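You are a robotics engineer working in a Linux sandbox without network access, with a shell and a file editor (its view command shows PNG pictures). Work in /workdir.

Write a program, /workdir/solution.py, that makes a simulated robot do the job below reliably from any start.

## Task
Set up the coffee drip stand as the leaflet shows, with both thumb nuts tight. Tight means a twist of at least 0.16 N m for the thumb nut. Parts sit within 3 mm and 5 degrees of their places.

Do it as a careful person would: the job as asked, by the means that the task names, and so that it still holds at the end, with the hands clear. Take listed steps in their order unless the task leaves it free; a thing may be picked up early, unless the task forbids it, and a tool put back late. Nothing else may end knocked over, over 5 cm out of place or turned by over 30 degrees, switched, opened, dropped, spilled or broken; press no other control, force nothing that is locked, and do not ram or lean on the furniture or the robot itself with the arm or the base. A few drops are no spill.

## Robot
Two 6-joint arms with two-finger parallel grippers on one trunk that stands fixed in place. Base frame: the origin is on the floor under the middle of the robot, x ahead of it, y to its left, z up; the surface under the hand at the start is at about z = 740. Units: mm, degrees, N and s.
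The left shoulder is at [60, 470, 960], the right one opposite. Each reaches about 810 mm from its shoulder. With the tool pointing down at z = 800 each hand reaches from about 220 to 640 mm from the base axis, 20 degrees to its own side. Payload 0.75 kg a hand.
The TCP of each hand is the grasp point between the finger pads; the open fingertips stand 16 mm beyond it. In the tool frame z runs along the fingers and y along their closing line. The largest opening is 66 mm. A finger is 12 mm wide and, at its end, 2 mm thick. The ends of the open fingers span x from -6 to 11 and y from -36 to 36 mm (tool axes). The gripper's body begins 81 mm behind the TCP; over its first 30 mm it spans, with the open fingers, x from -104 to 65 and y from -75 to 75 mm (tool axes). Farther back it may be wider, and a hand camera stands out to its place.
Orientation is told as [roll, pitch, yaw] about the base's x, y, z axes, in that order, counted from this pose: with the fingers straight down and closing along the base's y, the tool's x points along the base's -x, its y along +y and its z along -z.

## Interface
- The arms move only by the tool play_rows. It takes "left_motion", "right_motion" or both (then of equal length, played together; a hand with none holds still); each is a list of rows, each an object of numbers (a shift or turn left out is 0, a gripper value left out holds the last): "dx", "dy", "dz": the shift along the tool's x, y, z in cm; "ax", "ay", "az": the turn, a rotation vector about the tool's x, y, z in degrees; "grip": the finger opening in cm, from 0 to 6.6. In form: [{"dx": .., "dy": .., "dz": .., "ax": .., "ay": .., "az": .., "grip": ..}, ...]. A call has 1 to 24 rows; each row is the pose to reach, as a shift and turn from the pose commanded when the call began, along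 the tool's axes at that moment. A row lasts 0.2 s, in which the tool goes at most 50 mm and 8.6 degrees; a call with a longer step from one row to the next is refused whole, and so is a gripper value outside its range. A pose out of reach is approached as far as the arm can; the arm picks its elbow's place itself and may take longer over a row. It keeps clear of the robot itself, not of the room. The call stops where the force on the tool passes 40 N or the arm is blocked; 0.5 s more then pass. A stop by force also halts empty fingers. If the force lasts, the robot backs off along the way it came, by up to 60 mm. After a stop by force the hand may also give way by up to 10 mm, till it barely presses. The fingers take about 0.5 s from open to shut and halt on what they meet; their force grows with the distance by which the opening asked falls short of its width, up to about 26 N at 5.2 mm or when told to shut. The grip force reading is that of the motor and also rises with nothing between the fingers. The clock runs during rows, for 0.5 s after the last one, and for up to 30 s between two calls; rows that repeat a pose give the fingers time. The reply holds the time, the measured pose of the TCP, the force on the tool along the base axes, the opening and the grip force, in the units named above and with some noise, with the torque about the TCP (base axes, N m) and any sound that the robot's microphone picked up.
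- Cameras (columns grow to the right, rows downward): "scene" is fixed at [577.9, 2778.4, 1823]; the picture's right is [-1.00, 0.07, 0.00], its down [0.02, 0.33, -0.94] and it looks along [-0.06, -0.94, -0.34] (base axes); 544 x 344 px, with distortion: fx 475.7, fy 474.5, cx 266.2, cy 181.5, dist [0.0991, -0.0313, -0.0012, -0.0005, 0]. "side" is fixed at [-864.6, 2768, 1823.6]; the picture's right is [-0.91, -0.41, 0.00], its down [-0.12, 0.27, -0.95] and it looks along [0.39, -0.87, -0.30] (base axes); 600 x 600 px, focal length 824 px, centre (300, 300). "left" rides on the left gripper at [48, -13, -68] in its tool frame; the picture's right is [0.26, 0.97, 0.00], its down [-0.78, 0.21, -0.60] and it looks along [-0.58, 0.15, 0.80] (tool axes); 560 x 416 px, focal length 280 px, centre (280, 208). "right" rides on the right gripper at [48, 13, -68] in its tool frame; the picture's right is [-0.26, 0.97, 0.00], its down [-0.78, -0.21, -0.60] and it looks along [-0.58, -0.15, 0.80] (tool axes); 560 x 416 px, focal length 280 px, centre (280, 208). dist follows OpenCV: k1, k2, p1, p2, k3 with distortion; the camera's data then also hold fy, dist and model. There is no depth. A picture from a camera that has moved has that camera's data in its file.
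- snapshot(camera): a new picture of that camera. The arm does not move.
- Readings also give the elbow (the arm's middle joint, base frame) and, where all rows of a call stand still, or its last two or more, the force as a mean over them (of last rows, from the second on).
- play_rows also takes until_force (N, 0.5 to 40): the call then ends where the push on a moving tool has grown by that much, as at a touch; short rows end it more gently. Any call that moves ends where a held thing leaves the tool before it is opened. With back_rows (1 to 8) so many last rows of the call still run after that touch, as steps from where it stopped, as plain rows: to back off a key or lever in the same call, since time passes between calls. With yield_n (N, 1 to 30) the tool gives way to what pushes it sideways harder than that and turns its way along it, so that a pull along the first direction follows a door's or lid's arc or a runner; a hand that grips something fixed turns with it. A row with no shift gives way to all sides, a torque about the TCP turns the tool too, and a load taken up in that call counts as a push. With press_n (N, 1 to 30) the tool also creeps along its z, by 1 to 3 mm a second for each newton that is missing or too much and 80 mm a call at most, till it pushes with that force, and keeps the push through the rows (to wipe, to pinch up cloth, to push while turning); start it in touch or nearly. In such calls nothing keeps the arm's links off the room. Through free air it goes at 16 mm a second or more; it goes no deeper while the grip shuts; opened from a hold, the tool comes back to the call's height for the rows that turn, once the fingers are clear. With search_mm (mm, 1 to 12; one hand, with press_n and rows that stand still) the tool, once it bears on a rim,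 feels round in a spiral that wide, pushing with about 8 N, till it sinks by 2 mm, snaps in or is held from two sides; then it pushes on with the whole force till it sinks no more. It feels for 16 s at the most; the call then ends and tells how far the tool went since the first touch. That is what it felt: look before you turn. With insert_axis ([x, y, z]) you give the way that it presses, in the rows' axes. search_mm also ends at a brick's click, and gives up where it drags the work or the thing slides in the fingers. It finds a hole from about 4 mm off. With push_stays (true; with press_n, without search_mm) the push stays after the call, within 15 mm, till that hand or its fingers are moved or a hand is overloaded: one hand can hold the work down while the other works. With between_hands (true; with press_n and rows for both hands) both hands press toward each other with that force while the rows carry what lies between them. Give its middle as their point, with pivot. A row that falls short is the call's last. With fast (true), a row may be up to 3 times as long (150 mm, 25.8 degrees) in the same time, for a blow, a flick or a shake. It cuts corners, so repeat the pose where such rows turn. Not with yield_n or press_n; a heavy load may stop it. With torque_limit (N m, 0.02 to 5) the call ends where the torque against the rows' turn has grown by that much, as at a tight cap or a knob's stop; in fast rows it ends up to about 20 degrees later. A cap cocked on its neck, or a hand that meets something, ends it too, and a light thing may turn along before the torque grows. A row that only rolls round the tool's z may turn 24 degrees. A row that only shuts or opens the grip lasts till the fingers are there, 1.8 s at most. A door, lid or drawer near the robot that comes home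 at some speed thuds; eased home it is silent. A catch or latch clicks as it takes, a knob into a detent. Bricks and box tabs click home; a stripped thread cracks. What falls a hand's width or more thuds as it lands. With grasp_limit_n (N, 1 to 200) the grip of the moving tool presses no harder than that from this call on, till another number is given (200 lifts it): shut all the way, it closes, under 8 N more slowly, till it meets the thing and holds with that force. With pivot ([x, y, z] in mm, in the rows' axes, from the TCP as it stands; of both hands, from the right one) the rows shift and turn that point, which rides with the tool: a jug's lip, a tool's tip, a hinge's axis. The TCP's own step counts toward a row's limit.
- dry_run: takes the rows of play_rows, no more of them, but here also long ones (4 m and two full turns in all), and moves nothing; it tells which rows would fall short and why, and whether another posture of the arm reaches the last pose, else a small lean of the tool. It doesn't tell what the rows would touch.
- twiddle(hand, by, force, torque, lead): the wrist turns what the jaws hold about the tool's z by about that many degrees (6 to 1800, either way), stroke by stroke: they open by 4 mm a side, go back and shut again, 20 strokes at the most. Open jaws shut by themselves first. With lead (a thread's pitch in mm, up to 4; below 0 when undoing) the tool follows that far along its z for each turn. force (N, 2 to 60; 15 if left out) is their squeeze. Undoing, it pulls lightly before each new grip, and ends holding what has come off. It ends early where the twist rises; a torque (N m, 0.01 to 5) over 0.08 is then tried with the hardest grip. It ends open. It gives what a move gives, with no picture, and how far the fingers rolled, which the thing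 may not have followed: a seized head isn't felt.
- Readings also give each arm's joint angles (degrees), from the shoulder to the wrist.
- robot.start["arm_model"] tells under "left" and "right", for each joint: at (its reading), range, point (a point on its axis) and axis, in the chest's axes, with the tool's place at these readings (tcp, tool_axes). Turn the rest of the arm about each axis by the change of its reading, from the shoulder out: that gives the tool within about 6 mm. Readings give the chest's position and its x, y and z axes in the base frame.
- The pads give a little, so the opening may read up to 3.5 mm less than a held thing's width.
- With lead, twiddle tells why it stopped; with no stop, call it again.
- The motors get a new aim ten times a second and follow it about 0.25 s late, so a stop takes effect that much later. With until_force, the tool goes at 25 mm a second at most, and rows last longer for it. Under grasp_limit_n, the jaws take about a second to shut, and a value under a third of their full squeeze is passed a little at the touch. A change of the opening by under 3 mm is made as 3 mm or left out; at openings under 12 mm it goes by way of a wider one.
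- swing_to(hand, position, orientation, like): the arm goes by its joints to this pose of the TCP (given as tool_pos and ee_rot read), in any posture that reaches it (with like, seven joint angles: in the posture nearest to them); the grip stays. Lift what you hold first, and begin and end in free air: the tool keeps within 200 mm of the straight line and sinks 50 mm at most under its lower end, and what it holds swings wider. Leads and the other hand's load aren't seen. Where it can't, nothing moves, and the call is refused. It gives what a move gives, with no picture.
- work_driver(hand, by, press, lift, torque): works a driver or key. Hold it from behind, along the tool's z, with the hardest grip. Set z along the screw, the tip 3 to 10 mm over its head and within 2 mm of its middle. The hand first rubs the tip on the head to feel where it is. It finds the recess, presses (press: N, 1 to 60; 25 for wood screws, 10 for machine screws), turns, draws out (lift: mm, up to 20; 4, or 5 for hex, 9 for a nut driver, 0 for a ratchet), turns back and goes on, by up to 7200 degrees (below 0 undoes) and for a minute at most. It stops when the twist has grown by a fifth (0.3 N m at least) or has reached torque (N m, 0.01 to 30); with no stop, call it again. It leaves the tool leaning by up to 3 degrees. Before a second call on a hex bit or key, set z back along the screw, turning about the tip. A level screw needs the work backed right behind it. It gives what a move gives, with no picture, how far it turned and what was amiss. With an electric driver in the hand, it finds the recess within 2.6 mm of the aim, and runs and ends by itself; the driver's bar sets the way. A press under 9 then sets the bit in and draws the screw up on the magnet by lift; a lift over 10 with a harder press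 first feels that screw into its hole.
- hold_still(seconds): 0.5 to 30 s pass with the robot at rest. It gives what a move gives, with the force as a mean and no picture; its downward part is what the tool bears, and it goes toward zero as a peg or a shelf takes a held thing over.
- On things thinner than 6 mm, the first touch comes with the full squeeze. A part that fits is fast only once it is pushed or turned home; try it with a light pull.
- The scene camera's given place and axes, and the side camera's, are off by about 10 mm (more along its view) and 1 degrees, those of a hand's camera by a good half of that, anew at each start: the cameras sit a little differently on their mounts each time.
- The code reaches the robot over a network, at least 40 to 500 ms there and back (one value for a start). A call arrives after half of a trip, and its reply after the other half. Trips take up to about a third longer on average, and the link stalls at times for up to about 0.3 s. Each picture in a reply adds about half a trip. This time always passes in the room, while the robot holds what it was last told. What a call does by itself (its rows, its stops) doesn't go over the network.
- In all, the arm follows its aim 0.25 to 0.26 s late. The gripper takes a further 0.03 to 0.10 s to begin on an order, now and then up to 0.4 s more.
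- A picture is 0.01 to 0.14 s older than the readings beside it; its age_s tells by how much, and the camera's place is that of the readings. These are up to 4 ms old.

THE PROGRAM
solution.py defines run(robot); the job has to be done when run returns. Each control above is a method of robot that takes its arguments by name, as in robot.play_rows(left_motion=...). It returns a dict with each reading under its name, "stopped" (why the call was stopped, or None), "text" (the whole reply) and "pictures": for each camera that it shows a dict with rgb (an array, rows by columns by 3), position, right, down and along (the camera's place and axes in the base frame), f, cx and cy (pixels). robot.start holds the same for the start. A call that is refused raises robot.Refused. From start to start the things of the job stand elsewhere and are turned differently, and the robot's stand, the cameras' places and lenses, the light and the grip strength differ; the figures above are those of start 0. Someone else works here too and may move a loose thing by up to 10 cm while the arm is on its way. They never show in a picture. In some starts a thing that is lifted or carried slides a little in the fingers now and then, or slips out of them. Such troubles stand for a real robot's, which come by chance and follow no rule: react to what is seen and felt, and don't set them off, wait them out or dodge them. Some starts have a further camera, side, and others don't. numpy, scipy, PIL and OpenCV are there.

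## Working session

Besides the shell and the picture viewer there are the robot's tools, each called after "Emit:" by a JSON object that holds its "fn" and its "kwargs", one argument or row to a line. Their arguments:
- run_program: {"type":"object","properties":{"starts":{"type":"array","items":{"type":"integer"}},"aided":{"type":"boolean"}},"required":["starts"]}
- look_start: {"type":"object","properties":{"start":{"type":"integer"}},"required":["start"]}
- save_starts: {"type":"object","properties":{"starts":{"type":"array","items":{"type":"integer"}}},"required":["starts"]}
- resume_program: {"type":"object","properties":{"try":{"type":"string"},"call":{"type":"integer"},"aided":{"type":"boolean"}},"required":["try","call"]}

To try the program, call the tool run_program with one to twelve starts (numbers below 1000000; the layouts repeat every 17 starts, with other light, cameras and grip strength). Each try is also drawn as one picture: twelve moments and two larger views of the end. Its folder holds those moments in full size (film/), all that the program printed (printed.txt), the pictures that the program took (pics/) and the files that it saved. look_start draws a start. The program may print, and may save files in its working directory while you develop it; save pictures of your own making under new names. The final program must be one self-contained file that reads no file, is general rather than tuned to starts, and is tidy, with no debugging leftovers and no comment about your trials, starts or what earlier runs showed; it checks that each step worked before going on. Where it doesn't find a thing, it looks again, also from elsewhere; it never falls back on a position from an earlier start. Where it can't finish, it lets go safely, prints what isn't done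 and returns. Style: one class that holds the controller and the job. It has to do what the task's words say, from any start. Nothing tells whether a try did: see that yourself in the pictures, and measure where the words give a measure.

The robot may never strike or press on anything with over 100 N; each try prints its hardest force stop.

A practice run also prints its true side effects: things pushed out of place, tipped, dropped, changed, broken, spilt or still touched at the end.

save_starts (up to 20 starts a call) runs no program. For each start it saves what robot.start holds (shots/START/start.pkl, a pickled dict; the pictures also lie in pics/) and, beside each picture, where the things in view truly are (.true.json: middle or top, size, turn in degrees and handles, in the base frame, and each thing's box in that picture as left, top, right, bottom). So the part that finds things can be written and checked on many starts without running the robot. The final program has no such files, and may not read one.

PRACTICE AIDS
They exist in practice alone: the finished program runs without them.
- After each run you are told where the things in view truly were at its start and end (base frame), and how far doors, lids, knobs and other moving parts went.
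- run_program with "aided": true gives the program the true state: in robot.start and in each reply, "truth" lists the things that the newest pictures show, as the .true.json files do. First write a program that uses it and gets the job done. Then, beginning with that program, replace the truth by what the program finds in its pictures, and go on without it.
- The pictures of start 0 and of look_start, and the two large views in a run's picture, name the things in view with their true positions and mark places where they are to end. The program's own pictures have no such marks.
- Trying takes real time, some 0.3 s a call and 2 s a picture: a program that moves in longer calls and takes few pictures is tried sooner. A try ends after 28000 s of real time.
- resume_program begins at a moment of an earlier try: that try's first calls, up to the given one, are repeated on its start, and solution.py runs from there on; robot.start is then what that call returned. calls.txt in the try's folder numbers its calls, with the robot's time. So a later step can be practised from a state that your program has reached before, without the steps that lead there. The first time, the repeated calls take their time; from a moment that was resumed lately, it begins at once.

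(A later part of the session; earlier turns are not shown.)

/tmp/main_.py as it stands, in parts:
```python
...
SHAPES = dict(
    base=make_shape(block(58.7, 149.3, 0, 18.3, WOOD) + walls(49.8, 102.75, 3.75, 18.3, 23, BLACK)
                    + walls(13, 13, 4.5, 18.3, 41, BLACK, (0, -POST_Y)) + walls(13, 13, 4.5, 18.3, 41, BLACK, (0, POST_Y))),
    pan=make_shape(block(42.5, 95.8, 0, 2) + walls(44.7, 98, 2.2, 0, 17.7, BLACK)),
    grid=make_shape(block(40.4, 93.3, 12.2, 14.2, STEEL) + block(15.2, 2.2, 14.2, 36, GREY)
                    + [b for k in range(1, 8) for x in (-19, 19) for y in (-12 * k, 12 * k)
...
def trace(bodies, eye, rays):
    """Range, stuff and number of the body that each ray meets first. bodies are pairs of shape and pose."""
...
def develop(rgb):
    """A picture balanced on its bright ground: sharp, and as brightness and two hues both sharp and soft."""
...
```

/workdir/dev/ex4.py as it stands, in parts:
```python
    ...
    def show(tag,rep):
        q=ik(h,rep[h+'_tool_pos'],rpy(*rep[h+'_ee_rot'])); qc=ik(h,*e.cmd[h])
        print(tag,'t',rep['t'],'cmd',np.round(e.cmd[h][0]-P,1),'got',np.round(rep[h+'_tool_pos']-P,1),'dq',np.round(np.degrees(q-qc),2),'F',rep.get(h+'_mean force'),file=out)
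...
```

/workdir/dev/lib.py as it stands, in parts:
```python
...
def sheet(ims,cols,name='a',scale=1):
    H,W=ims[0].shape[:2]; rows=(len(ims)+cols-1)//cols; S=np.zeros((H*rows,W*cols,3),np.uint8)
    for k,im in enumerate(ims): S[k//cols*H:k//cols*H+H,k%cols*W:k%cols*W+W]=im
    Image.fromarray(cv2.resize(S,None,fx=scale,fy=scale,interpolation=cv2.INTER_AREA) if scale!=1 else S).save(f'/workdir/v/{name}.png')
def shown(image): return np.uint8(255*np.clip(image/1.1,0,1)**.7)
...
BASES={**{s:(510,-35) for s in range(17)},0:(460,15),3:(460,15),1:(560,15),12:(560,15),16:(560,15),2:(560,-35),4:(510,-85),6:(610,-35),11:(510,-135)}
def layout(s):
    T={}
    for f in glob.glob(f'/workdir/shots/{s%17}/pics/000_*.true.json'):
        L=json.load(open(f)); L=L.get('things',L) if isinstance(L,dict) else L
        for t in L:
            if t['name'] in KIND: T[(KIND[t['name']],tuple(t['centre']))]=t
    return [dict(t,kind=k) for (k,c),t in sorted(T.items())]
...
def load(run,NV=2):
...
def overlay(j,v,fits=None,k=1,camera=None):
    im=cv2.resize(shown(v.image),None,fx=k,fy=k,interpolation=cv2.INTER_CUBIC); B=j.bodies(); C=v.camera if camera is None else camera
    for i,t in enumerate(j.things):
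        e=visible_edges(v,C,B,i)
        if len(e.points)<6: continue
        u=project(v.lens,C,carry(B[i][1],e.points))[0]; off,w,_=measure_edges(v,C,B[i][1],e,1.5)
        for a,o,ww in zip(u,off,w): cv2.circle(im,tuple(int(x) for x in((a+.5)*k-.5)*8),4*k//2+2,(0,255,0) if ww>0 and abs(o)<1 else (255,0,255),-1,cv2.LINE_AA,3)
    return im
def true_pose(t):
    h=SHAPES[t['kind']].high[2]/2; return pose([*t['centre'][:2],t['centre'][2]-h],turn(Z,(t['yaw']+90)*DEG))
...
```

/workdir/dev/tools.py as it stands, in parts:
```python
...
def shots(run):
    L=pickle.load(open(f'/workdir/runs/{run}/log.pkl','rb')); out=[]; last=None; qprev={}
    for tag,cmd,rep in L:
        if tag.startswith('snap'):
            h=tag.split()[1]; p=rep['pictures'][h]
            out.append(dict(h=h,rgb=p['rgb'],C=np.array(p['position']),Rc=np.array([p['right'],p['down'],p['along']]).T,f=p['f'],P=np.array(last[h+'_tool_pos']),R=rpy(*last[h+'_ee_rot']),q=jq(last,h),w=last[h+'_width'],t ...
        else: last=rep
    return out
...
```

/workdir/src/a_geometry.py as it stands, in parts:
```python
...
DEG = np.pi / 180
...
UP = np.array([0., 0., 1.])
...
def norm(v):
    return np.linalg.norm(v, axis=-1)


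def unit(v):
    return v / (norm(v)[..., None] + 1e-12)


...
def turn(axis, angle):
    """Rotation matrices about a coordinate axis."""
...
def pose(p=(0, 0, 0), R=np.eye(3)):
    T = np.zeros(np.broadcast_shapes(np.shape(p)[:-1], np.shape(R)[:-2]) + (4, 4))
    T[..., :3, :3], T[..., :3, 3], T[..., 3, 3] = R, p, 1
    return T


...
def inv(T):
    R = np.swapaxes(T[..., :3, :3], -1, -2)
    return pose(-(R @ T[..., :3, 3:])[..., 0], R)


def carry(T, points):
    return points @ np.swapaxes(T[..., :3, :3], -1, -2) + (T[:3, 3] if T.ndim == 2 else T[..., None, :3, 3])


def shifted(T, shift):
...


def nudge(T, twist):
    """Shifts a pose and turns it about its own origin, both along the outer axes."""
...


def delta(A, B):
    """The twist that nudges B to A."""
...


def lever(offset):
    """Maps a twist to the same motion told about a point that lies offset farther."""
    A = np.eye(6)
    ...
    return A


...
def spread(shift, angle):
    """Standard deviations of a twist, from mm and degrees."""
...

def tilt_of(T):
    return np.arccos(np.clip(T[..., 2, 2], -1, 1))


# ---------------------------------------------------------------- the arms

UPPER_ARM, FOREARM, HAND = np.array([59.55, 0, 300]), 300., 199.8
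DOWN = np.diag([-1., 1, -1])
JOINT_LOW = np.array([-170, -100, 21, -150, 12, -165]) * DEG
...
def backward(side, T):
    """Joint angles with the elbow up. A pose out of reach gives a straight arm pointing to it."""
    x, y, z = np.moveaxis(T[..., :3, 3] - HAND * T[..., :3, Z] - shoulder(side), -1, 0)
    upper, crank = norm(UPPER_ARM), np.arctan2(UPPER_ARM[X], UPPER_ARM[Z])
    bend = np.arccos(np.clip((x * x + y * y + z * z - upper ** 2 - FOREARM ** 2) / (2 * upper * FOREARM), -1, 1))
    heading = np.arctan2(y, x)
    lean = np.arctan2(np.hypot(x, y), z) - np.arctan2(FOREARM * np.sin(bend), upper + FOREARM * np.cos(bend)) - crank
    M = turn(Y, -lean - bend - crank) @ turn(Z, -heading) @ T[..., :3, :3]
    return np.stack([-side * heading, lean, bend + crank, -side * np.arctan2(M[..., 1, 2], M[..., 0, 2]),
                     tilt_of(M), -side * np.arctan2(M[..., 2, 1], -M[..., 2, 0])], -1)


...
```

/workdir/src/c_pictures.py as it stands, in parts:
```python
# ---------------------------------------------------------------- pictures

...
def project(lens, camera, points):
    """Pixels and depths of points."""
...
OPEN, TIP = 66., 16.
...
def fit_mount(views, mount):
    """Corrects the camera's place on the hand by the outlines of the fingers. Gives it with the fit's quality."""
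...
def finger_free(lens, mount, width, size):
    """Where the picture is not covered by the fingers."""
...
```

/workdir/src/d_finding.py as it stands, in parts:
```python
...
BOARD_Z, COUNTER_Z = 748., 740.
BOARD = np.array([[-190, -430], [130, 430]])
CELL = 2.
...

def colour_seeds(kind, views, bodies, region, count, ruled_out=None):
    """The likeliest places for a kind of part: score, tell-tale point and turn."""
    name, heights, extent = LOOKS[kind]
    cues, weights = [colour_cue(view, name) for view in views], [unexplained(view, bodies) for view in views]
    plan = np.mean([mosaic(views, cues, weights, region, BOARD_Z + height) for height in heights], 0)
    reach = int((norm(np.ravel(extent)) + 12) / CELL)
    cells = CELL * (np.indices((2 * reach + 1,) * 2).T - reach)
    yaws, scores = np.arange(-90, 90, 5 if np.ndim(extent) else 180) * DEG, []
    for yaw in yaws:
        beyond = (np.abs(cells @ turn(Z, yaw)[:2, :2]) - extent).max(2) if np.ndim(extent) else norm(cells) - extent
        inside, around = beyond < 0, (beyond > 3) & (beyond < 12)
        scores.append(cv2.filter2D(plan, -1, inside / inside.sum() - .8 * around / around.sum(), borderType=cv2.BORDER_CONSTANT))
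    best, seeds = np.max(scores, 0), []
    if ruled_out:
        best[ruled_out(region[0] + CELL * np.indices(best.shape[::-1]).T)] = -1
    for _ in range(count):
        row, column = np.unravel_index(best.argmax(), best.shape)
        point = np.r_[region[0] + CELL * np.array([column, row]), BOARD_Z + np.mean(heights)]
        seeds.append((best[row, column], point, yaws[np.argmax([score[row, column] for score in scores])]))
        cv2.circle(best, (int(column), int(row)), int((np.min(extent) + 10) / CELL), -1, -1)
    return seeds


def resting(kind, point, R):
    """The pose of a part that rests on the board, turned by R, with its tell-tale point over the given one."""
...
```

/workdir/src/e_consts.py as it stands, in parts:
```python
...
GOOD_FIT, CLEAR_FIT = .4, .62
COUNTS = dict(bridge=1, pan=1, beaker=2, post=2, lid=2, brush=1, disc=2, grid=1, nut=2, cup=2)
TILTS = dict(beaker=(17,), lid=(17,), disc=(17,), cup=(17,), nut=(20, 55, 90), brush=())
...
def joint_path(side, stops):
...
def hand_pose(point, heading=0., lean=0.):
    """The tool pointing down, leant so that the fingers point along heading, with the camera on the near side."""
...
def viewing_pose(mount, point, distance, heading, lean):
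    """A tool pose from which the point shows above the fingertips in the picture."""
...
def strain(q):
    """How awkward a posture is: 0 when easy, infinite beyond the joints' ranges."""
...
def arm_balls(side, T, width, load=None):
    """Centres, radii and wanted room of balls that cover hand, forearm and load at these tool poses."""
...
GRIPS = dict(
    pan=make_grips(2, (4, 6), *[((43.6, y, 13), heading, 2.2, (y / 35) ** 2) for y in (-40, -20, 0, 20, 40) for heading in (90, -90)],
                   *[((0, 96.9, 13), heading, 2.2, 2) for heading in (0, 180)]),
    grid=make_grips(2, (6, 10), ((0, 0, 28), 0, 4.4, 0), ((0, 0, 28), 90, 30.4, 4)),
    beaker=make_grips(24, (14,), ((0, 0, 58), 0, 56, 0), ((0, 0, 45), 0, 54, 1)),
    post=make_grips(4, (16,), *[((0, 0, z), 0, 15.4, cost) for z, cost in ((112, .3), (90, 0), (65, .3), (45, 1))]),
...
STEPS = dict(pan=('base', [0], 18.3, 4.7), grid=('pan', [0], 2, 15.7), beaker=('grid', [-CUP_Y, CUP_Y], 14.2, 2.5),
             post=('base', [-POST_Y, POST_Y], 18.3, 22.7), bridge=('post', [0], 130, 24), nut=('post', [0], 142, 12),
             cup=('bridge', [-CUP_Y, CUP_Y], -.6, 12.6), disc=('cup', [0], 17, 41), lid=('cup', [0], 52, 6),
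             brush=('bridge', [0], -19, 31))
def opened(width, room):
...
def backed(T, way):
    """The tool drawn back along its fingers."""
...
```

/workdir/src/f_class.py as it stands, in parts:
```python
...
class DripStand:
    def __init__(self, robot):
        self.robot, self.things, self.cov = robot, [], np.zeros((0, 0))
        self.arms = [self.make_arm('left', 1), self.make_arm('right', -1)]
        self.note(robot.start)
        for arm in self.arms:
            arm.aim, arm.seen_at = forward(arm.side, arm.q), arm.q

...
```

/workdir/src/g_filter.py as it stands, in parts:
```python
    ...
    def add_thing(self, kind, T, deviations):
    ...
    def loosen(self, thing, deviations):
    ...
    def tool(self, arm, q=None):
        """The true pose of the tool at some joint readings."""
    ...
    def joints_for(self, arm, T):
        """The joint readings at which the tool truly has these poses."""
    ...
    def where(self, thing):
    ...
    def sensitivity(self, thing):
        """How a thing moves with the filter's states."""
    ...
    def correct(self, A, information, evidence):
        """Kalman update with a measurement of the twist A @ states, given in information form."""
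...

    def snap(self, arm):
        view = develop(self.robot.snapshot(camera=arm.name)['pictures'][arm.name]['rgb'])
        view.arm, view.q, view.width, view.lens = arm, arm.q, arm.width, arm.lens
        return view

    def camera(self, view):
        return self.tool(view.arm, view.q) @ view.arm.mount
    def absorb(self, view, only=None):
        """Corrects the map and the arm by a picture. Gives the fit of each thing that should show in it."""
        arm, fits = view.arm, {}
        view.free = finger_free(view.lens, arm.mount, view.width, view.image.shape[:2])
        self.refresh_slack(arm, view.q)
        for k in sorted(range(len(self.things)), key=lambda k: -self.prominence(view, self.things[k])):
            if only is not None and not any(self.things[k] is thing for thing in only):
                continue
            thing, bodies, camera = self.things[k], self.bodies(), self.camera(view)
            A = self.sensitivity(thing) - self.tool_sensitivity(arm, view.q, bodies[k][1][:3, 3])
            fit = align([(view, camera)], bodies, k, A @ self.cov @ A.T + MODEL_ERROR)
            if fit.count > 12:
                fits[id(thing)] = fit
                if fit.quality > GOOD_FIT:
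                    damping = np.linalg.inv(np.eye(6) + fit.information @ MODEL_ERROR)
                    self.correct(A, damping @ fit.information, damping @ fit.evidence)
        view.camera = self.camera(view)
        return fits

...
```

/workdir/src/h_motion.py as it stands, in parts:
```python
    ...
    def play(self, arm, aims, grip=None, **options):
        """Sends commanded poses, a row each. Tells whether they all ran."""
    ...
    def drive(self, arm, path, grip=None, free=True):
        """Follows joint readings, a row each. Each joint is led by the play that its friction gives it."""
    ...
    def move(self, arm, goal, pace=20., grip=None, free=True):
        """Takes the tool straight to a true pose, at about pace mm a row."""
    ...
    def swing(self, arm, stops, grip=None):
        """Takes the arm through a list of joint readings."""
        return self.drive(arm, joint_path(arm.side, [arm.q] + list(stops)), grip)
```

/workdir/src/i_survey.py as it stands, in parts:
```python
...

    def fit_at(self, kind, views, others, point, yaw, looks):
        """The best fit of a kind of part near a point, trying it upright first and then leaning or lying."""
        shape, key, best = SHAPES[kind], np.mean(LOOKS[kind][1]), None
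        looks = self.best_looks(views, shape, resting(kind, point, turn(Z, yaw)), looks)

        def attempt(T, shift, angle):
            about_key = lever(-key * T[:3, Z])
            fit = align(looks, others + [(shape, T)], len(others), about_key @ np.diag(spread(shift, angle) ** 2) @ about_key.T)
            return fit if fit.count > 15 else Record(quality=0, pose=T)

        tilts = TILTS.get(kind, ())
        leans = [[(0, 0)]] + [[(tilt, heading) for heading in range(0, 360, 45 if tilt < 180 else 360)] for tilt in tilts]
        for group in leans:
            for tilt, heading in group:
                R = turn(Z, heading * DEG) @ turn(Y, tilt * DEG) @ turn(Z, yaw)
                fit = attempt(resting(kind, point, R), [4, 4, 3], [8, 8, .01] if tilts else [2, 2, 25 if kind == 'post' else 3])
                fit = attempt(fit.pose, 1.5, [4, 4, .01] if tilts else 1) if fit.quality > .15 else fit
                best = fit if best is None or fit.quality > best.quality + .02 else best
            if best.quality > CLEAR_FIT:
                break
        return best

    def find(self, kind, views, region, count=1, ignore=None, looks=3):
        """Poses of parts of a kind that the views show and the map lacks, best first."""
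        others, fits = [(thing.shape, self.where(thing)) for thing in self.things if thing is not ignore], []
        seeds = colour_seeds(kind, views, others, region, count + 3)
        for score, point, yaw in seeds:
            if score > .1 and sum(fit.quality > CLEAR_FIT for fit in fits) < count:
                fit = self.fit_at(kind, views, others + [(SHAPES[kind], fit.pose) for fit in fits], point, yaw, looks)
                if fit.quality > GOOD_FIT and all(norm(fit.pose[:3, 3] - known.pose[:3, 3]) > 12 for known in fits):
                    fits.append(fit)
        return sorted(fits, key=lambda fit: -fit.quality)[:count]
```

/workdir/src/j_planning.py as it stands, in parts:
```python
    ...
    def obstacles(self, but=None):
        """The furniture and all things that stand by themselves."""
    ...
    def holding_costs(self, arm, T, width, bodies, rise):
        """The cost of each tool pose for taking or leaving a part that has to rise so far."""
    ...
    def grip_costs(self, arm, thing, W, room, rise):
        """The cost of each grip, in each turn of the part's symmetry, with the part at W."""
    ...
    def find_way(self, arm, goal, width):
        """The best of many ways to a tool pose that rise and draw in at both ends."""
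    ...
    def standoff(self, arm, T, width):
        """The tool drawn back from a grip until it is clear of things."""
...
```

```bash
cd /workdir && python3 - <<'E'
s=open('src/f_class.py').read()
s=s.replace("        self.arms = [","        self.base, self.dice = Record(pose=pose([500, 0, BOARD_Z])), np.random.default_rng(0)\n        self.arms = [")
open('src/f_class.py','w').write(s)

s=open('src/g_filter.py').read()
s=s.replace("""        view.arm, view.q, view.width, view.lens = arm, arm.q, arm.width, arm.lens
""","""        view.arm, view.q, view.width, view.lens = arm, arm.q, arm.width, arm.lens
        other = self.other(arm)
        view.other_arm = arm_balls(other.side, self.tool(other), other.width)
""")
s=s.replace("""        view.free = finger_free(view.lens, arm.mount, view.width, view.image.shape[:2])
""","""        view.free = finger_free(view.lens, arm.mount, view.width, view.image.shape[:2])
        cover_balls(view, self.camera(view), *view.other_arm[:2])
""")
s=s.replace("""    def snap(self, arm):""","""    def pin(self, thing, T, deviations, support=None):
        \"\"\"Takes in that a thing has about this pose, on a support or in the room.\"\"\"
        A, information = self.sensitivity(thing), np.diag(deviations ** -2.)
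        if support:
            A = A - lever(T[:3, 3] - support.pose[:3, 3]) @ self.sensitivity(support)
        self.correct(A, information, information @ delta(T, self.where(thing)))

    def snap(self, arm):""")
open('src/g_filter.py','w').write(s)

s=open('src/c_pictures.py').read()
s=s.rstrip('\n')+'''


def cover_balls(view, camera, centres, radii):
    """Takes what some balls hide out of a view."""
    for pixel, depth, radius in zip(*project(view.lens, camera, centres), radii):
        if depth > radius + 10 and norm(pixel) < 2000:
            cv2.circle(view.free, tuple(map(int, pixel)), int(view.lens.focal * (1.1 * radius + 1.5) / depth + 2), 0, -1)


'''
open('src/c_pictures.py','w').write(s)

s=open('src/a_geometry.py').read()
s=s.replace('''def tilt_of(T):
    return np.arccos(np.clip(T[..., 2, 2], -1, 1))
''','''def tilt_of(T):
    return np.arccos(np.clip(T[..., 2, 2], -1, 1))


def levelled(T):
    """The pose set upright by the shortest turn."""
    return nudge(T, np.r_[0, 0, 0, unit(np.cross(T[:3, Z], UP)) * tilt_of(T)])
''')
open('src/a_geometry.py','w').write(s)

s=open('src/e_consts.py').read()
s=s.replace("COUNTS = dict(bridge=1, pan=1, beaker=2, post=2, lid=2, brush=1, disc=2, grid=1, nut=2, cup=2)",
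"""COUNTS = dict(bridge=1, pan=1, grid=1, lid=2, beaker=2, post=2, brush=1, disc=2, cup=2, nut=2)
HOLDERS = dict(post='holder', brush='stand')
# Where the left hand looks, told from the stand's base, and its heading in degrees; the right hand mirrors it.
SIGHTS = [(-170, 300, 10), (-40, 420, -20), (110, 340, 15), (100, 170, -15), (-30, 180, 10)]
WORKTOP = np.array([[-240, -520], [290, 520]])""")
open('src/e_consts.py','w').write(s)

s=open('src/h_motion.py').read()
s=s.replace('''        return self.drive(arm, joint_path(arm.side, [arm.q] + list(stops)), grip)
''','''        return self.drive(arm, joint_path(arm.side, [arm.q] + list(stops)), grip)

    def settle(self, arm, goal, within=.5, pace=8.):
        """Takes the tool to a true pose and then takes out what it misses."""
        for _ in range(4):
            if not self.move(arm, goal, pace):
                raise RuntimeError('the %s arm was stopped' % arm.name)
            if norm(delta(goal, self.tool(arm)) * [1, 1, .5, 80, 80, 80]) < within:
                break

    def set_grip(self, arm, width, **options):
        self.play(arm, [arm.aim], width, **options)

    def travel(self, arm, goal, grip=None):
        """Takes the tool to a true pose round all that is in the way."""
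        if not self.swing(arm, self.find_way(arm, goal, max(arm.width, grip or 0)), grip):
            raise RuntimeError('the %s arm was stopped on its way' % arm.name)

    def park(self, arm):
        goal = hand_pose([300, 400 * arm.side, 1060])
        if norm(delta(goal, self.tool(arm))) > 40:
            self.travel(arm, goal, None if arm.load else OPEN)
''')
open('src/h_motion.py','w').write(s)

s=open('src/i_survey.py').read()
s=s.replace("seeds = colour_seeds(kind, views, others, region, count + 3)","seeds = colour_seeds(kind, views, others, region, count + 3)")
s=s.rstrip('\n')+'''

    def view_of(self, arm, point, heading, distance=340):
        """Takes a picture of a point from above."""
        leans = np.arange(-5, 60, 5)
        T = viewing_pose(arm.mount, np.array(point, float), distance, heading * DEG, leans * DEG)
        self.travel(arm, T[(strain(self.joints_for(arm, T)) + (leans / 20) ** 2).argmin()], OPEN)
        return self.snap(arm)

    def look(self, arm):
        view = self.snap(arm)
        view.fits = self.absorb(view)
        return view

    def first_views(self, arm):
        """Looks at the middle of the counter until the camera's place on the hand and the stand's base are known."""
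        views = []
        for x, y, heading in ((510, -20, -25), (400, 50, -5), (560, 120, 0), (480, -90, -40), (620, 0, -30)):
            views.append(self.view_of(arm, [x, y * arm.side, BOARD_Z], heading * arm.side))
            if len(views) > 1:
                arm.mount, quality = fit_mount(views, arm.mount)
                for view in views:
                    self.absorb(view, [])
                    for fit in [] if self.things else self.find('base', [view], np.array([[300, -380], [800, 330]])):
                        if fit.quality > .55:
                            self.base = self.add_thing('base', pose([*fit.pose[:2, 3], BOARD_Z]), spread([12, 12, .3], [.02, .02, 1.5]))
                if self.things and quality > .65:
                    break
        if not self.things:
            raise RuntimeError("the stand's base is not in sight")
        for view in views:
            self.absorb(view)
        return views

    def survey(self):
        """Maps the base and all loose parts."""
        views = []
        for arm in self.arms:
            self.park(arm)
        for arm in self.arms:
            views += self.first_views(arm)
            for x, y, heading in SIGHTS:
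                views.append(self.view_of(arm, carry(self.base.pose, np.array([x, y * arm.side, 0])), heading * arm.side))
                self.absorb(views[-1])
            self.park(arm)
        for kind, count in COUNTS.items():
            self.adopt(kind, self.find(kind, views, self.base.pose[:2, 3] + WORKTOP, count), views)

    def adopt(self, kind, fits, views):
        """Adds parts to the map."""
        things = [self.add_thing(kind, fit.pose, spread(4, [4, 4, 3 if len(GRIPS[kind].spins) < 5 else .01])) for fit in fits]
        for view in views:
            self.absorb(view, things)
        for thing in things:
            self.lay_flat(thing)
            if kind in HOLDERS and tilt_of(thing.pose) < 5 * DEG:
                self.add_thing(HOLDERS[kind], levelled(thing.pose), spread([2, 2, .5], [.1, .1, 3 if kind == 'post' else .01]))
        return things

    def lay_flat(self, thing):
        """Takes in that a part which stands upright well inside the board's edges lies flat on it."""
        level = levelled(thing.pose)
        x, y, z = carry(inv(self.base.pose), level[:3, 3])
        rest = 8 * (thing.kind == 'bridge')
        if tilt_of(thing.pose) < 9 * DEG and abs(z - rest) < 7 and (np.abs([x, y] - BOARD.mean(0)) < BOARD[1] - BOARD.mean(0) - 4).all():
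            self.pin(thing, shifted(level, (rest - z) * UP), spread([1e3, 1e3, .3], [.4, .4, 1e3]), self.base)

'''
s=s.replace("def find(self, kind, views, region, count=1, ignore=None, looks=3):","def find(self, kind, views, region, count=1, ignore=None):")
s=s.replace("point, yaw, looks)\n                if fit.quality","point, yaw)\n                if fit.quality")
s=s.replace("def fit_at(self, kind, views, others, point, yaw, looks):","def fit_at(self, kind, views, others, point, yaw):")
s=s.replace("resting(kind, point, turn(Z, yaw)), looks)","resting(kind, point, turn(Z, yaw)), 1 if shape.radius > 90 else 3)")
s=s.replace("seeds = colour_seeds(kind, views, others, region, count + 3)","seeds = colour_seeds(kind, views, others, region, count + 3, self.base.pose[:2, 3] if self.things else None)")
open('src/i_survey.py','w').write(s)

s=open('src/d_finding.py').read()
s=s.replace("def colour_seeds(kind, views, bodies, region, count, ruled_out=None):","def colour_seeds(kind, views, bodies, region, count, base=None):")
s=s.replace("""    if ruled_out:
        best[ruled_out(region[0] + CELL * np.indices(best.shape[::-1]).T)] = -1
""","""    if base is not None:
        x, y = (region[0] - base + CELL * np.indices(best.shape[::-1]).T).transpose(2, 0, 1)
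        best[(x > 158) & (np.abs(y) < x + 130)] = -1
""")
s=s.replace('"""The likeliest places for a kind of part: score, tell-tale point and turn."""','"""The likeliest places for a kind of part, leaving out the leaflet behind the base: score, point and turn."""')
open('src/d_finding.py','w').write(s)
E
cat > src/k_handling.py <<'E'

    def seat_pose(self, seat):
        """Where a part is to sit, by what is known of its supports."""
        entry = [carry(support.pose, np.array([0, seat.along, seat.height + seat.depth])) for support in seat.supports]
        R = levelled(seat.supports[0].pose)[:3, :3]
        if len(entry) == 2:
            x, y, _ = entry[1] - entry[0]
            R = turn(Z, np.arctan2(-x, y))
        return pose(np.mean(entry, 0) - seat.depth * UP, R)

    def seats_for(self, kind):
        support, places, height, depth = STEPS[kind]
        supports = [thing for thing in self.things if thing.kind == support and (thing.placed or thing is self.base)]
        groups = [supports] if kind == 'bridge' else [[thing] for thing in supports]
        return [Record(kind=kind, supports=group, along=along, height=height, depth=depth) for group in groups for along in places]

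    def spot_seat(self, kind, W):
        """A seat for putting a part down on the board."""
        return Record(kind=kind, supports=[self.base], spot=inv(self.base.pose) @ W, depth=0)

    def take_costs(self, arm, thing):
        return self.grip_costs(arm, thing, thing.pose, 7, 32 if thing.kind in HOLDERS else 15) + GRIPS[thing.kind].cost[:, None]

    def put_costs(self, arm, thing, seat):
        return self.grip_costs(arm, thing, self.seat_pose(seat), 3.5, seat.depth + 12).min(1)

    def plan(self, thing, seat):
        """The best grip for taking a part, and the seat that it goes to with that grip."""
        grips = GRIPS[thing.kind]
        takes = np.array([self.take_costs(arm, thing) for arm in self.arms])
        puts = np.array([self.put_costs(arm, thing, seat) for arm in self.arms])

        def best(costs, more, **rest):
            a, g, s = np.unravel_index(costs.argmin(), costs.shape)
            return Record(cost=costs.min() + more, arm=self.arms[a], grip=grips.spins[s] @ grips.pose[g], width=grips.width[g], **rest)

        return best(takes + puts[..., None], 0, seat=seat)

    # ------------------------------------------------------------ taking and putting

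    def shows(self, view, thing):
        fit = view.fits.get(id(thing))
        return fit is not None and fit.quality > GOOD_FIT

    def take(self, thing, plan):
        arm, width = plan.arm, opened(plan.width, 7)
        self.park(self.other(arm))
        self.travel(arm, self.standoff(arm, self.where(thing) @ plan.grip, width), width)
        for way in (22, 0):
            if not self.shows(self.look(arm), thing):
                raise RuntimeError('the %s is not where it was' % thing.kind)
            self.settle(arm, backed(self.where(thing) @ plan.grip, way), 3 if way else 1)
        self.set_grip(arm, 0)
        self.hand_over(thing, arm)
        self.loosen(thing, spread([.7, 2, .7], 2))
        self.move(arm, shifted(self.tool(arm), 32 * UP if thing.kind in HOLDERS else 15 * UP), 8)
        self.look(arm)

    def put(self, arm, seat):
        thing, spins = arm.load, GRIPS[arm.load.kind].spins
        W = self.seat_pose(seat)
        cost = self.holding_costs(arm, W @ spins @ inv(thing.pose), opened(arm.width, 3.5), self.obstacles(), seat.depth + 12)
        turned_by = spins[cost.argmin()]

        def goal(height):
            return shifted(self.seat_pose(seat) @ turned_by, height * UP) @ inv(thing.pose)

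        self.travel(arm, goal(seat.depth + 30))
        for height in (14, 4):
            self.look(arm)
            self.settle(arm, goal(seat.depth + height), 2 if height > 5 else .5)
        self.look(arm)
        self.settle(arm, goal(seat.depth + 3))
        self.move(arm, goal(-2), 3, free=False)
        self.loosen(thing, spread(1, 1.5))
        self.look(arm)
        self.release(arm)
        thing.placed = True

    def release(self, arm):
        thing, width = arm.load, opened(arm.width, 4.5)
        self.hand_over(thing, None)
        self.set_grip(arm, width)
        self.loosen(thing, spread(1.5, [2, 2, 1]))
        self.move(arm, self.standoff(arm, self.tool(arm), width), 12)
        self.look(arm)
E
cat > dev/trace.py <<'E'


import pickle, time, traceback
np.set_printoptions(precision=1,suppress=True,linewidth=200)
class Traced(DripStand):
    """dev only: logs what the program does"""
    def __init__(s,robot):
        class R:
            start=robot.start; Refused=robot.Refused
            def __getattr__(r,n):
                def f(**kw):
                    s.calls+=1; rep=getattr(robot,n)(**kw); s.last=(n,kw); s.t=rep.get('t',s.t)
                    if 'truth' in rep and n=='snapshot': s.truth=rep['truth']
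                    s.raw.append((n,kw,{k:v for k,v in rep.items() if k!='pictures'}))
                    if rep.get('stopped') or 'out of reach' in rep['text']: s.say('  STOP',rep.get('stopped'),rep['text'][:160].replace('\n',' '))
                    return rep
                return f
        s.calls=0; s.t=0; s.raw=[]; s.shots=[]; s.out=open('log.txt','w'); s.truth=None; s.t0=time.process_time()
        super().__init__(R())
    def say(s,*a): print(f'{s.calls:4d} {s.t:5.0f}',*a,file=s.out,flush=True)
    def snap(s,arm):
        v=super().snap(arm); v.call=s.calls; return v
    def look(s,arm,*a,**k):
        v=super().look(arm,*a,**k); s.keep(v); return v
    def keep(s,v):
        F=getattr(v,'fits',{})
        s.shots.append(dict(call=v.call,arm=v.arm.name,camera=v.camera,mount=v.arm.mount,width=v.width,lens=(v.lens.focal,v.lens.centre),things=[(t.kind,s.where(t),F[id(t)].quality if id(t) in F else None) for t in s.things],truth=s.truth))
        txt=' '.join(f"{'*' if t.holder else ''}{t.kind}:{F[id(t)].quality:.2f}/{F[id(t)].count:.0f}" for t in s.things if id(t) in F and (t.holder or norm(s.where(t)[:3,3]-s.tool(v.arm)[:3,3])<190))
        s.say('  look',v.arm.name[0],txt, *[f'| hand {a.load.kind} {delta(a.load.pose,s.held0[a.name])/spread(1,1)}' for a in s.arms if a.load], s.miss())
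    seat=None; held0={}
    def miss(s):
        for a in s.arms:
            if a.load and s.seat is not None:
                W=s.seat_pose(s.seat); T=s.where(a.load); A=s.sensitivity(a.load)-np.mean([lever(T[:3,3]-u.pose[:3,3])@s.sensitivity(u) for u in s.seat.supports],0)
                return f'| off {T[:3,3]-W[:3,3]} tilt {tilt_of(T)/DEG:.1f} sd {np.sqrt(np.diag(A@s.cov@A.T))/spread(1,1)}'
        return ''
    def hand_over(s,thing,holder):
        super().hand_over(thing,holder)
        if holder: s.held0[holder.name]=thing.pose
    def settle(s,arm,goal,*a,**k):
        c=s.calls; r=super().settle(arm,goal,*a,**k); s.say('  settle',s.calls-c,delta(s.tool(arm),goal)/spread(1,1)); return r
    def set_grip(s,arm,width,**k):
        T=s.tool(arm); r=super().set_grip(arm,width,**k); s.say(f'  grip {width:.0f} -> {arm.width:.1f} f{s.reply[arm.name+"_finger_force"]} moved',delta(s.tool(arm),T)[:3]); return r
    def take(s,thing,plan):
        T=s.where(thing)@plan.grip; s.say('TAKE',thing.kind,plan.arm.name,f'cost {plan.cost:.1f} at',s.where(thing)[:3,3],'grip',(plan.grip@[0,0,10,1])[:3],f'lean {180-tilt_of(T)/DEG:.0f} heading {np.arctan2(-T[0,1],T[1,1])/DEG:.0f}'); return super().take(thing,plan)
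    def put(s,arm,seat,*a,**k):
        s.seat=seat; s.say('PUT',seat.kind,arm.name,s.seat_pose(seat)[:3,3]); thing=arm.load
        try: return super().put(arm,seat,*a,**k)
        finally:
            s.seat=None; s.say('  end off',s.where(thing)[:3,3]-s.seat_pose(seat)[:3,3],f'tilt {tilt_of(s.where(thing))/DEG:.1f}')
    def dump(s):
        s.say(f'cpu {time.process_time()-s.t0:.0f}')
        pickle.dump(dict(shots=s.shots,raw=s.raw),open('trace.pkl','wb'))
    def state(s,name):
        d=dict(things=[{k:(v.name if k=='holder' and v else v) for k,v in vars(t).items() if k!='shape'} for t in s.things],cov=s.cov,arms=[{k:v for k,v in vars(a).items() if k not in('load','lens')} for a in s.arms],calls=s.calls)
        pickle.dump(d,open(name+'.pkl','wb')); s.say('STATE',name)
    def restore(s,d):
        s.things=[Record(**t,shape=SHAPES[t['kind']]) for t in d['things']]; s.cov=d['cov']; s.base=s.things[0]
        for a,b in zip(s.arms,d['arms']): vars(a).update(b)
        for t in s.things:
            if t.holder: t.holder=s.arms[t.holder=='right']; t.holder.load=t; s.held0[t.holder.name]=t.pose
E
cat > dev/hook3.py <<'E'
def run(robot):
    j=Traced(robot)
    try:
        j.survey(); j.say('MAP',*[f'{t.kind}{t.pose[:3,3]}t{tilt_of(t.pose)/DEG:.0f}' for t in j.things]); j.state('survey')
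        for kind in('pan','grid','beaker'):
            for seat in j.seats_for(kind):
                plans=[(j.plan(t,seat),t) for t in j.things if t.kind==kind and not t.placed]
                p,t=min(plans,key=lambda x:x[0].cost)
                j.take(t,p); j.put(p.arm,seat)
            j.state(kind)
    except Exception: j.say(traceback.format_exc()); print(traceback.format_exc()[-300:])
    finally: j.dump()
E
./build.sh dev/trace.py dev/hook3.py
cat > dev/t6.py <<'E'
exec(open('/workdir/dev/lib.py').read())
def fake(s):
    L=pickle.load(open(f'/workdir/runs/008_start17/log.pkl','rb'))
    class R: start=L[0][2]
    j=DripStand(R); j.base=j.add_thing('base',pose([*BASES[s],748]),spread(1,1))
    for t in layout(s):
        T=true_pose(t); c=np.array(t['centre'],float)
        if t['tilt']:
            r=c[:2]-BASES[s]-BOARD.mean(0); over=np.abs(r)-(BOARD[1]-BOARD.mean(0)); k=over.argmax(); out=np.eye(3)[k]*np.sign(r[k])
            R_=Rotation.from_rotvec(np.cross(UP,out)*t['tilt']*DEG).as_matrix()@T[:3,:3]; T=pose(c-R_[:,2]*SHAPES[t['kind']].high[2]/2,R_)
        j.add_thing(t['kind'],T,spread(1,1))
        if t['kind'] in HOLDERS: j.add_thing(HOLDERS[t['kind']],T,spread(1,1))
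    for a in j.arms: a.q=j.joints_for(a,hand_pose([300,400*a.side,1060]))
    return j
if __name__=='__main__':
  for s in [int(a) for a in sys.argv[1:]] or range(17):
    j=fake(s); t0=time.time(); out=[]
    for kind in STEPS:
        for seat in j.seats_for(kind):
            plans=[(j.plan(t,seat),t) for t in j.things if t.kind==kind and not t.placed]
            if not plans: continue
            p,t=min(plans,key=lambda x:x[0].cost)
            out.append(f"{kind[:4]}{p.arm.name[0].upper()}{p.cost:.0f}/{180-tilt_of(p.grip)/DEG:.0f}")
            t.pose=j.seat_pose(seat); t.placed=True
    print(s,f'{time.time()-t0:.0f}s',*out)
E
python3 dev/t6.py
```

```text
1326 solution.py
0 8s panL0/0 gridR1/22 beakL0/22 beakL0/0 postL3/52 postL0/0 bridR1/22 nutL0/0 nutL4/45 cupR1/38 cupR0/22 discR1/15 discLinf/22 lidR0/15 lidL0/15 brusR1/30
1 5s panL1/22 gridLinf/22 beakL1/38 beakL0/22 postLinf/22 postL0/15 bridL5/38 nutL9/60 nutL5/30 cupR1/30 cupR8/52 discR6/30 discLinf/22 lidR2/30 lidL3/30 brusR8/60
2 6s panLinf/22 gridR1/30 beakL3/52 beakL1/30 postLinf/22 postL0/22 bridR3/38 nutR1/30 nutL0/22 cupR0/22 cupR2/38 discR3/22 discLinf/22 lidR2/30 lidL2/38 brusR5/45
3 7s panL1/22 gridR1/22 beakL0/22 beakL0/0 postL3/52 postL0/0 bridL0/22 nutL0/0 nutL3/45 cupR1/38 cupR0/15 discR1/15 discLinf/22 lidR0/15 lidL0/22 brusR1/30
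4 6s panLinf/22 gridR0/8 beakR2/45 beakL1/30 postLinf/22 postL0/22 bridR0/15 nutLinf/22 nutL0/22 cupR0/8 cupR1/30 discR0/8 discR3/22 lidR0/15 lidL2/38 brusR0/22
5 6s panL1/15 gridR4/22 beakL1/45 beakL0/22 postLinf/22 postL0/8 bridR1/30 nutR1/38 nutL0/22 cupR0/15 cupR1/30 discR2/15 discR7/30 lidR0/15 lidL2/30 brusR2/30
6 5s panLinf/22 gridLinf/22 beakLinf/22 beakL1/45 postLinf/22 postL1/38 bridLinf/22 nutLinf/22 nutL1/30 cupR1/38 cupR7/60 discLinf/22 discLinf/22 lidR2/38 lidL3/45 brusR7/60
7 7s panL2/8 gridR0/22 beakL1/45 beakL0/22 postLinf/22 postL0/8 bridR1/30 nutR1/38 nutL0/15 cupR0/15 cupR1/30 discR2/15 discR7/30 lidR0/15 lidL2/30 brusR2/30
8 6s panL1/22 gridR0/22 beakL2/45 beakL1/22 postLinf/22 postL0/8 bridR1/22 nutL20/60 nutL0/15 cupR0/15 cupR1/30 discR7/30 discR2/15 lidL2/30 lidR0/15 brusR2/30
9 7s panL9/38 gridR0/22 beakL1/45 beakL0/22 postLinf/22 postL0/8 bridR1/30 nutR2/38 nutL0/15 cupR0/15 cupR1/30 discR2/15 discR7/30 lidR0/15 lidL2/30 brusR2/30
10 6s panL2/15 gridR0/22 beakL2/45 beakL0/22 postLinf/22 postL0/8 bridR1/30 nutR1/30 nutL2/38 cupR0/15 cupR1/30 discR2/15 discR7/30 lidR0/15 lidL2/30 brusR2/30
11 6s panLinf/22 gridR4/8 beakR1/38 beakL1/38 postLinf/22 postL1/38 bridR0/8 nutR0/22 nutLinf/22 cupR0/0 cupR1/22 discR2/15 discR1/8 lidR0/15 lidLinf/22 brusR0/15
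12 4s panL2/30 gridLinf/22 beakL1/38 beakL0/22 postLinf/22 postL0/15 bridL5/38 nutL5/60 nutLinf/22 cupR1/38 cupR8/52 discR6/30 discLinf/22 lidR2/30 lidL1/30 brusR8/60
13 6s panL1/15 gridR0/22 beakL2/45 beakL0/22 postLinf/22 postL0/8 bridR1/30 nutR1/30 nutL0/15 cupR0/15 cupR1/30 discR7/30 discR2/15 lidL2/30 lidR0/15 brusR2/30
14 6s panL1/22 gridR0/22 beakL2/45 beakL0/22 postLinf/22 postL0/8 bridR1/30 nutR1/38 nutL0/15 cupR0/15 cupR1/30 discR7/30 discR2/15 lidL2/30 lidR0/15 brusR2/30
15 6s panL7/8 gridR0/22 beakL2/45 beakL0/22 postLinf/22 postL0/8 bridR1/30 nutL6/68 nutL0/15 cupR0/15 cupR1/30 discR7/30 discR2/15 lidL2/30 lidR0/15 brusR2/30
16 4s panL3/8 gridLinf/22 beakL1/38 beakL0/22 postLinf/22 postL0/15 bridL5/38 nutL6/60 nutL0/15 cupR1/30 cupR8/52 discR6/30 lidR2/38 lidL2/30 brusR8/60
```

Emit:
{"fn": "run_program", "kwargs": {
  "starts": [37],
  "aided": true
}}

```text
start 37: the program ran to its end; ended at 220 s after 141 calls; force stops 0; side effects: none; picture: runs/009_start37/film.png
truly, at the start (base frame, mm): drip pan middle [532.0, 305.0, 757.0], turned -90.0 degrees; drip grid middle [538.0, -275.0, 766.0], turned -90.0 degrees; stand bridge middle [318.0, 15.0, 762.0], turned -90.0 degrees; coffee brush middle [320.0, -360.0, 787.0], turned -90.0 degrees; coffee beaker middle [422.0, 230.0, 785.0], turned -90.0 degrees; filter cup middle [430.0, -195.0, 777.0], turned -90.0 degrees; press disc middle [340.0, -190.0, 767.0], turned -90.0 degrees; filter lid middle [288.0, -271.0, 761.0], turned -55.0 degrees; stand post middle [380.0, 415.0, 825.0], turned -90.0 degrees; coffee beaker middle [422.0, 320.0, 785.0], turned -90.0 degrees; filter cup middle [430.0, -283.0, 777.0], turned -90.0 degrees; press disc middle [383.0, -404.0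, 767.0], turned -161.0 degrees; filter lid middle [299.0, 422.0, 761.0], turned -107.0 degrees; stand post middle [445.0, 415.0, 825.0], turned -90.0 degrees; thumb nut middle [282.0, 283.0, 755.0], turned 145.0 degrees; thumb nut middle [305.0, 226.0, 755.0], turned 39.0 degrees
truly, at the end (base frame, mm): drip pan middle [461.0, 16.0, 775.0], turned -90.0 degrees; drip grid middle [463.0, 18.0, 795.0], turned -91.0 degrees; stand bridge middle [318.0, 15.0, 762.0], turned -90.0 degrees; coffee brush middle [320.0, -360.0, 787.0], turned -90.0 degrees; coffee beaker middle [455.0, -35.0, 827.0], turned -62.0 degrees; filter cup middle [430.0, -195.0, 777.0], turned -90.0 degrees; press disc middle [340.0, -190.0, 767.0], turned -90.0 degrees; filter lid middle [288.0, -271.0, 761.0], turned -55.0 degrees; stand post middle [380.0, 415.0, 825.0], turned -90.0 degrees; coffee beaker middle [458.0, 69.0, 829.0], turned -151.0 degrees; filter cup middle [430.0, -283.0, 777.0], turned -90.0 degrees; press disc middle [383.0, -404.0, 767.0], turned -161.0 degrees; filter lid middle [299.0, 422.0, 761.0], turned -107.0 degrees; stand post middle [445.0, 415.0, 825.0], turned -90.0 degrees; thumb nut middle [282.0, 283.0, 755.0], turned 145.0 degrees; thumb nut middle [305.0, 226.0, 755.0], turned 39.0 degrees
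```

```bash
cd /workdir && cut -c1-260 runs/009_start37/log.txt; cat > dev/show.py <<'E'
"""usage: show.py run call [call...] [-k zoom] [-c x0,y0,x1,y1] [-raw]"""
exec(open('/workdir/dev/lib.py').read())
a=sys.argv[1:]; raw='-raw' in a; a=[x for x in a if x!='-raw']
def opt(n,d):
    if n in a: i=a.index(n); v=a[i+1]; del a[i:i+2]; return v
    return d
k=int(opt('-k',1)); box=[int(x) for x in opt('-c','0,0,560,416').split(',')]; cols=int(opt('-n',3))
run=glob.glob(f'/workdir/runs/{a[0]}*')[0]; S={s['call']:s for s in pickle.load(open(run+'/trace.pkl','rb'))['shots']}; ims=[]
off=int(open(run+'/offset').read()) if os.path.exists(run+'/offset') else 0
for c in map(int,a[1:]):
    f=(glob.glob(f'{run}/pics/{c+off:03d}_left.png')+glob.glob(f'{run}/pics/{c+off:03d}_right.png'))[0]; v=develop(np.array(Image.open(f).convert('RGB')))
    if c in S and not raw:
        s=S[c]; v.lens=Record(focal=s['lens'][0],centre=s['lens'][1]); v.camera=s['camera']; v.free=finger_free(v.lens,s['mount'],s['width'],(416,560))
        B=[(SHAPES[t[0]],t[1]) for t in s['things']]; im=overlay(Record(things=B,bodies=lambda:B),v,k=k)
    else: im=cv2.resize(shown(v.image),None,fx=k,fy=k,interpolation=cv2.INTER_CUBIC)
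    im=np.ascontiguousarray(im[box[1]*k:box[3]*k,box[0]*k:box[2]*k]); cv2.putText(im,str(c),(4,14),0,.5,(255,0,0),2); ims.append(im)
sheet(ims,min(cols,len(ims)))
E
```

```text
  32    61 MAP base[466.4  17.5 747.9]t0 bridge[324.1  16.4 755.7]t0 pan[537.  308.3 748.1]t0 grid[ 546.  -272.7  748.1]t0 lid[302.3 423.6 747.9]t0 lid[ 295.8 -269.8  747.7]t0 beaker[426.5 322.8 747.8]t0 beaker[427.  232.7 747.7]t0 post[385.2 419.5 747.9]t1 po
  32    61 STATE survey
  32    61 TAKE pan left cost 0.7 at [537.  308.3 748.1] grip [43.6  0.5 12.8] lean 23 heading 90
  34    77   look l pan:0.79/116 beaker:0.65/43 
  35    79   settle 1 [-0.4  1.6 -0.7 -0.1  0.3  0.1]
  36    79   look l pan:0.89/101 beaker:0.74/17 
  37    81   settle 1 [ 0.4 -0.4  0.5  0.2 -0.1  0.1]
  38    82   grip 0 -> 2.4 f32.7 moved [ 0.2 -0.   0. ]
  40    83   look l *pan:0.92/57 | hand pan [-0.1 -0.5  0.1 -0.6  0.  -0.2] 
  40    83 PUT pan left [466.   17.7 766.2]
  42    88   look l base:0.62/52 *pan:0.48/34 | hand pan [-0.2 -0.5  0.3 -1.2  0.  -0.5] | off [ 2.2  6.2 29.6] tilt 1.2 sd [0.3 1.2 0.9 0.5 0.6 0.2]
  43    90   settle 1 [-0.2  0.4 -2.9  0.5  0.1 -0. ]
  44    90   look l base:0.45/107 *pan:0.95/89 | hand pan [-0.2 -0.4  0.4 -1.2  0.  -0.5] | off [-0.7  0.6 15.8] tilt 0.5 sd [0.2 1.2 0.9 0.4 0.3 0.1]
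  48    95   settle 4 [ 0.6 -0.6  0.2 -0.2 -0.2  0.1]
  49    95   look l base:0.54/119 *pan:0.96/89 | hand pan [-0.2 -0.4  0.4 -1.3  0.1 -0.5] | off [ 0.6 -0.8  8.9] tilt 0.3 sd [0.2 1.2 0.9 0.4 0.3 0.1]
  53   100   settle 4 [-0.7  0.  -2.4  0.1  0.1 -0.1]
  55   102   look l base:0.60/60 *pan:0.54/34 | hand pan [ 0.3 -1.5 -0.7 -4.2 -1.4  0.7] | off [ 0.4  0.2 -0.4] tilt 3.1 sd [0.4 1.6 1.1 0.6 1.1 0.2]
  56   103   grip 13 -> 13.2 f0.2 moved [ 1.8 -1.1  0.5]
  58   105   look l base:0.61/185 pan:0.54/77 
  58   105   end off [ 0.1 -0.4  0.4] tilt 4.3
  58   105 STATE pan
  58   105 TAKE grid right cost 0.8 at [ 545.8 -272.3  748.1] grip [ 2.   0.  24.5] lean 22 heading 0
  61   114   look r grid:0.77/878 
  62   116   settle 1 [-1.4  0.9 -1.  -0.2  0.2  0. ]
  63   116   look r grid:0.75/795 
  64   118   settle 1 [0.2 0.7 0.4 0.1 0.1 0.1]
  65   119   grip 0 -> 5.2 f32.6 moved [ 1.3 -0.8  0.2]
  67   121   look r *grid:0.70/706 | hand grid [-0.9 -0.3  0.2 -0.  -0.2  0.2] 
  67   121 PUT grid right [467.1  16.3 768.6]
  69   125   look r *grid:0.65/718 | hand grid [-0.9 -0.3  0.2  0.  -0.2  0.2] | off [ 1.2 -2.1 39.9] tilt 1.1 sd [1.4 1.6 1.4 0.5 1.6 0.3]
  71   128   settle 2 [-1.  -0.5 -1.  -0.2  0.2 -0.3]
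  72   128   look r base:0.65/19 *grid:0.65/716 | hand grid [-0.9 -0.3  0.2  0.  -0.2  0.2] | off [-1.6 -0.2 28. ] tilt 0.3 sd [0.7 1.6 1.2 0.5 1.6 0.3]
  76   133   settle 4 [-0.6 -1.3 -1.4 -0.3  0.1 -0.2]
  77   133   look r base:0.37/25 *grid:0.64/715 | hand grid [-0.9 -0.3  0.2  0.  -0.2  0.2] | off [-0.7 -1.5 18.4] tilt 0.4 sd [0.6 1.6 1.2 0.5 1.6 0.3]
  81   138   settle 4 [-0.3 -0.3 -1.5 -0.2  0.   0.1]
  83   140   look r base:0.44/41 *grid:0.66/698 | hand grid [-1.8  0.7  0.5 -2.8 -2.3  0.4] | off [4.5 3.8 9. ] tilt 4.4 sd [0.5 1.5 1.3 0.5 1.6 0.4]
  84   142   grip 15 -> 14.4 f0.0 moved [-0.8  0.7 -0.4]
  86   144   look r base:0.53/132 pan:0.44/33 grid:0.73/918 
  86   144   end off [4.6 5.6 8.3] tilt 4.6
  86   144 STATE grid
  86   144 TAKE beaker left cost 0.3 at [426.7 232.6 747.8] grip [ 3.5  0.  50.8] lean 22 heading -90
  89   154   look l beaker:0.63/208 nut:0.76/28 
  90   156   settle 1 [ 2.3  0.2  2.  -0.1 -0.3  0.2]
  91   156   look l beaker:0.53/194 
  92   158   settle 1 [-0.6  0.  -0.3  0.   0.2  0.1]
  93   160   grip 0 -> 54.0 f33.1 moved [ 0.2 -0.1  0.1]
  95   161   look l *beaker:0.32/139 | hand beaker [-0.1  0.   0.2 -0.   0.   0. ] 
  95   161 PUT beaker left [469.7 -32.  788.5]
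  97   167   look l base:0.52/42 pan:0.43/14 grid:0.69/111 *beaker:0.33/137 | hand beaker [-0.1  0.   0.2 -0.   0.   0. ] | off [ 0.2  3.6 26.6] tilt 0.7 sd [1.9 1.3 0.9 2.  2.  2. ]
  98   168   settle 1 [-0.5  0.5 -1.1  0.2  0.3  0.3]
  99   168   look l base:0.57/41 pan:0.42/16 grid:0.64/130 *beaker:0.37/135 | hand beaker [-0.1  0.   0.2 -0.   0.   0. ] | off [-0.8  0.4 15.3] tilt 0.3 sd [1.8 1.3 0.9 2.  2.  2. ]
 103   174   settle 4 [-1.   0.5 -4.4  0.1  0.1 -0. ]
 104   174   look l base:0.65/34 pan:0.29/16 grid:0.61/156 *beaker:0.36/136 | hand beaker [-0.1  0.   0.2 -0.   0.   0. ] | off [-1.   0.6  2.2] tilt 0.1 sd [1.9 1.3 0.8 2.  2.  2. ]
 108   179   settle 4 [-1.  -0.9 -1.9 -0.2  0.1  0.1]
 110   180   look l base:0.63/35 pan:0.31/15 grid:0.60/157 *beaker:0.36/133 | hand beaker [-0.1  0.   0.2 -0.   0.   0. ] | off [-0.3 -0.9  0.2] tilt 0.3 sd [2.1 1.6 1.3 2.5 2.5 2.5]
 111   182   grip 63 -> 63.2 f0.0 moved [-0.2 -0.7  0.2]
 113   184   look l base:0.53/60 pan:0.29/16 grid:0.65/188 beaker:0.48/203 
 113   184   end off [-1.9 -0.9 -1.4] tilt 3.6
 113   184 TAKE beaker left cost 0.0 at [426.1 322.6 747.9] grip [ 1.1  1.1 50.1] lean 8 heading -45
 115   188   look l beaker:0.65/175 post:0.82/25 holder:0.88/15 
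 116   191   settle 1 [-2.3  0.3 -0.6 -0.4  0.5  0.1]
 117   191   look l beaker:0.56/193 post:0.67/12 holder:0.89/25 
 120   195   settle 3 [-0.8  0.3 -0.8  0.   0.2  0.2]
 121   196   grip 0 -> 54.0 f33.4 moved [-0.  -0.2  0.2]
 123   198   look l *beaker:0.26/141 holder:0.90/24 | hand beaker [ 0.1  0.1 -0.  -0.   0.  -0. ] 
 123   198 PUT beaker left [471.6  71.3 794.9]
 125   202   look l base:0.85/63 grid:0.61/180 *beaker:0.34/135 beaker:0.72/98 | hand beaker [ 0.1  0.1 -0.1 -0.   0.  -0. ] | off [-1.2  1.6 27. ] tilt 0.5 sd [2.  1.  0.9 2.  2.  2. ]
 126   204   settle 1 [ 0.9  0.1  0.3  0.1 -0.  -0.3]
 127   204   look l base:0.86/63 grid:0.63/175 *beaker:0.34/130 beaker:0.68/116 | hand beaker [ 0.1  0.1 -0.1 -0.   0.  -0. ] | off [ 1.   0.5 16.3] tilt 0.2 sd [2.  1.  0.8 2.  2.  2. ]
 131   209   settle 4 [ 1.4  1.9 -2.2  0.5 -0.1  0.1]
 132   209   look l base:0.68/65 bridge:0.61/79 pan:0.73/14 grid:0.69/170 *beaker:0.34/130 beaker:0.64/128 | hand beaker [ 0.1  0.1 -0.1 -0.   0.  -0. ] | off [1.4 2.  4.4] tilt 0.5 sd [2.  1.  0.8 2.  2.  2. ]
 136   215   settle 4 [ 0.6  0.9  1.5  0.1 -0.4 -0.1]
 138   216   look l base:0.82/60 bridge:0.66/74 pan:0.73/14 grid:0.65/180 *beaker:0.37/117 beaker:0.63/129 | hand beaker [ 0.1  0.1 -0.1 -0.   0.  -0. ] | off [-0.5 -0.1 -0.5] tilt 0.2 sd [2.2 1.4 1.3 2.5 2.5 2.5]
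 139   218   grip 63 -> 62.8 f0.0 moved [ 0.1 -0.1  0.1]
 141   220   look l base:0.61/148 pan:0.41/22 grid:0.31/263 beaker:0.48/157 beaker:0.11/155 
 141   220   end off [-4.5  2.1 -3.6] tilt 6.2
 141   220 STATE beaker
 141   220 cpu 22
```

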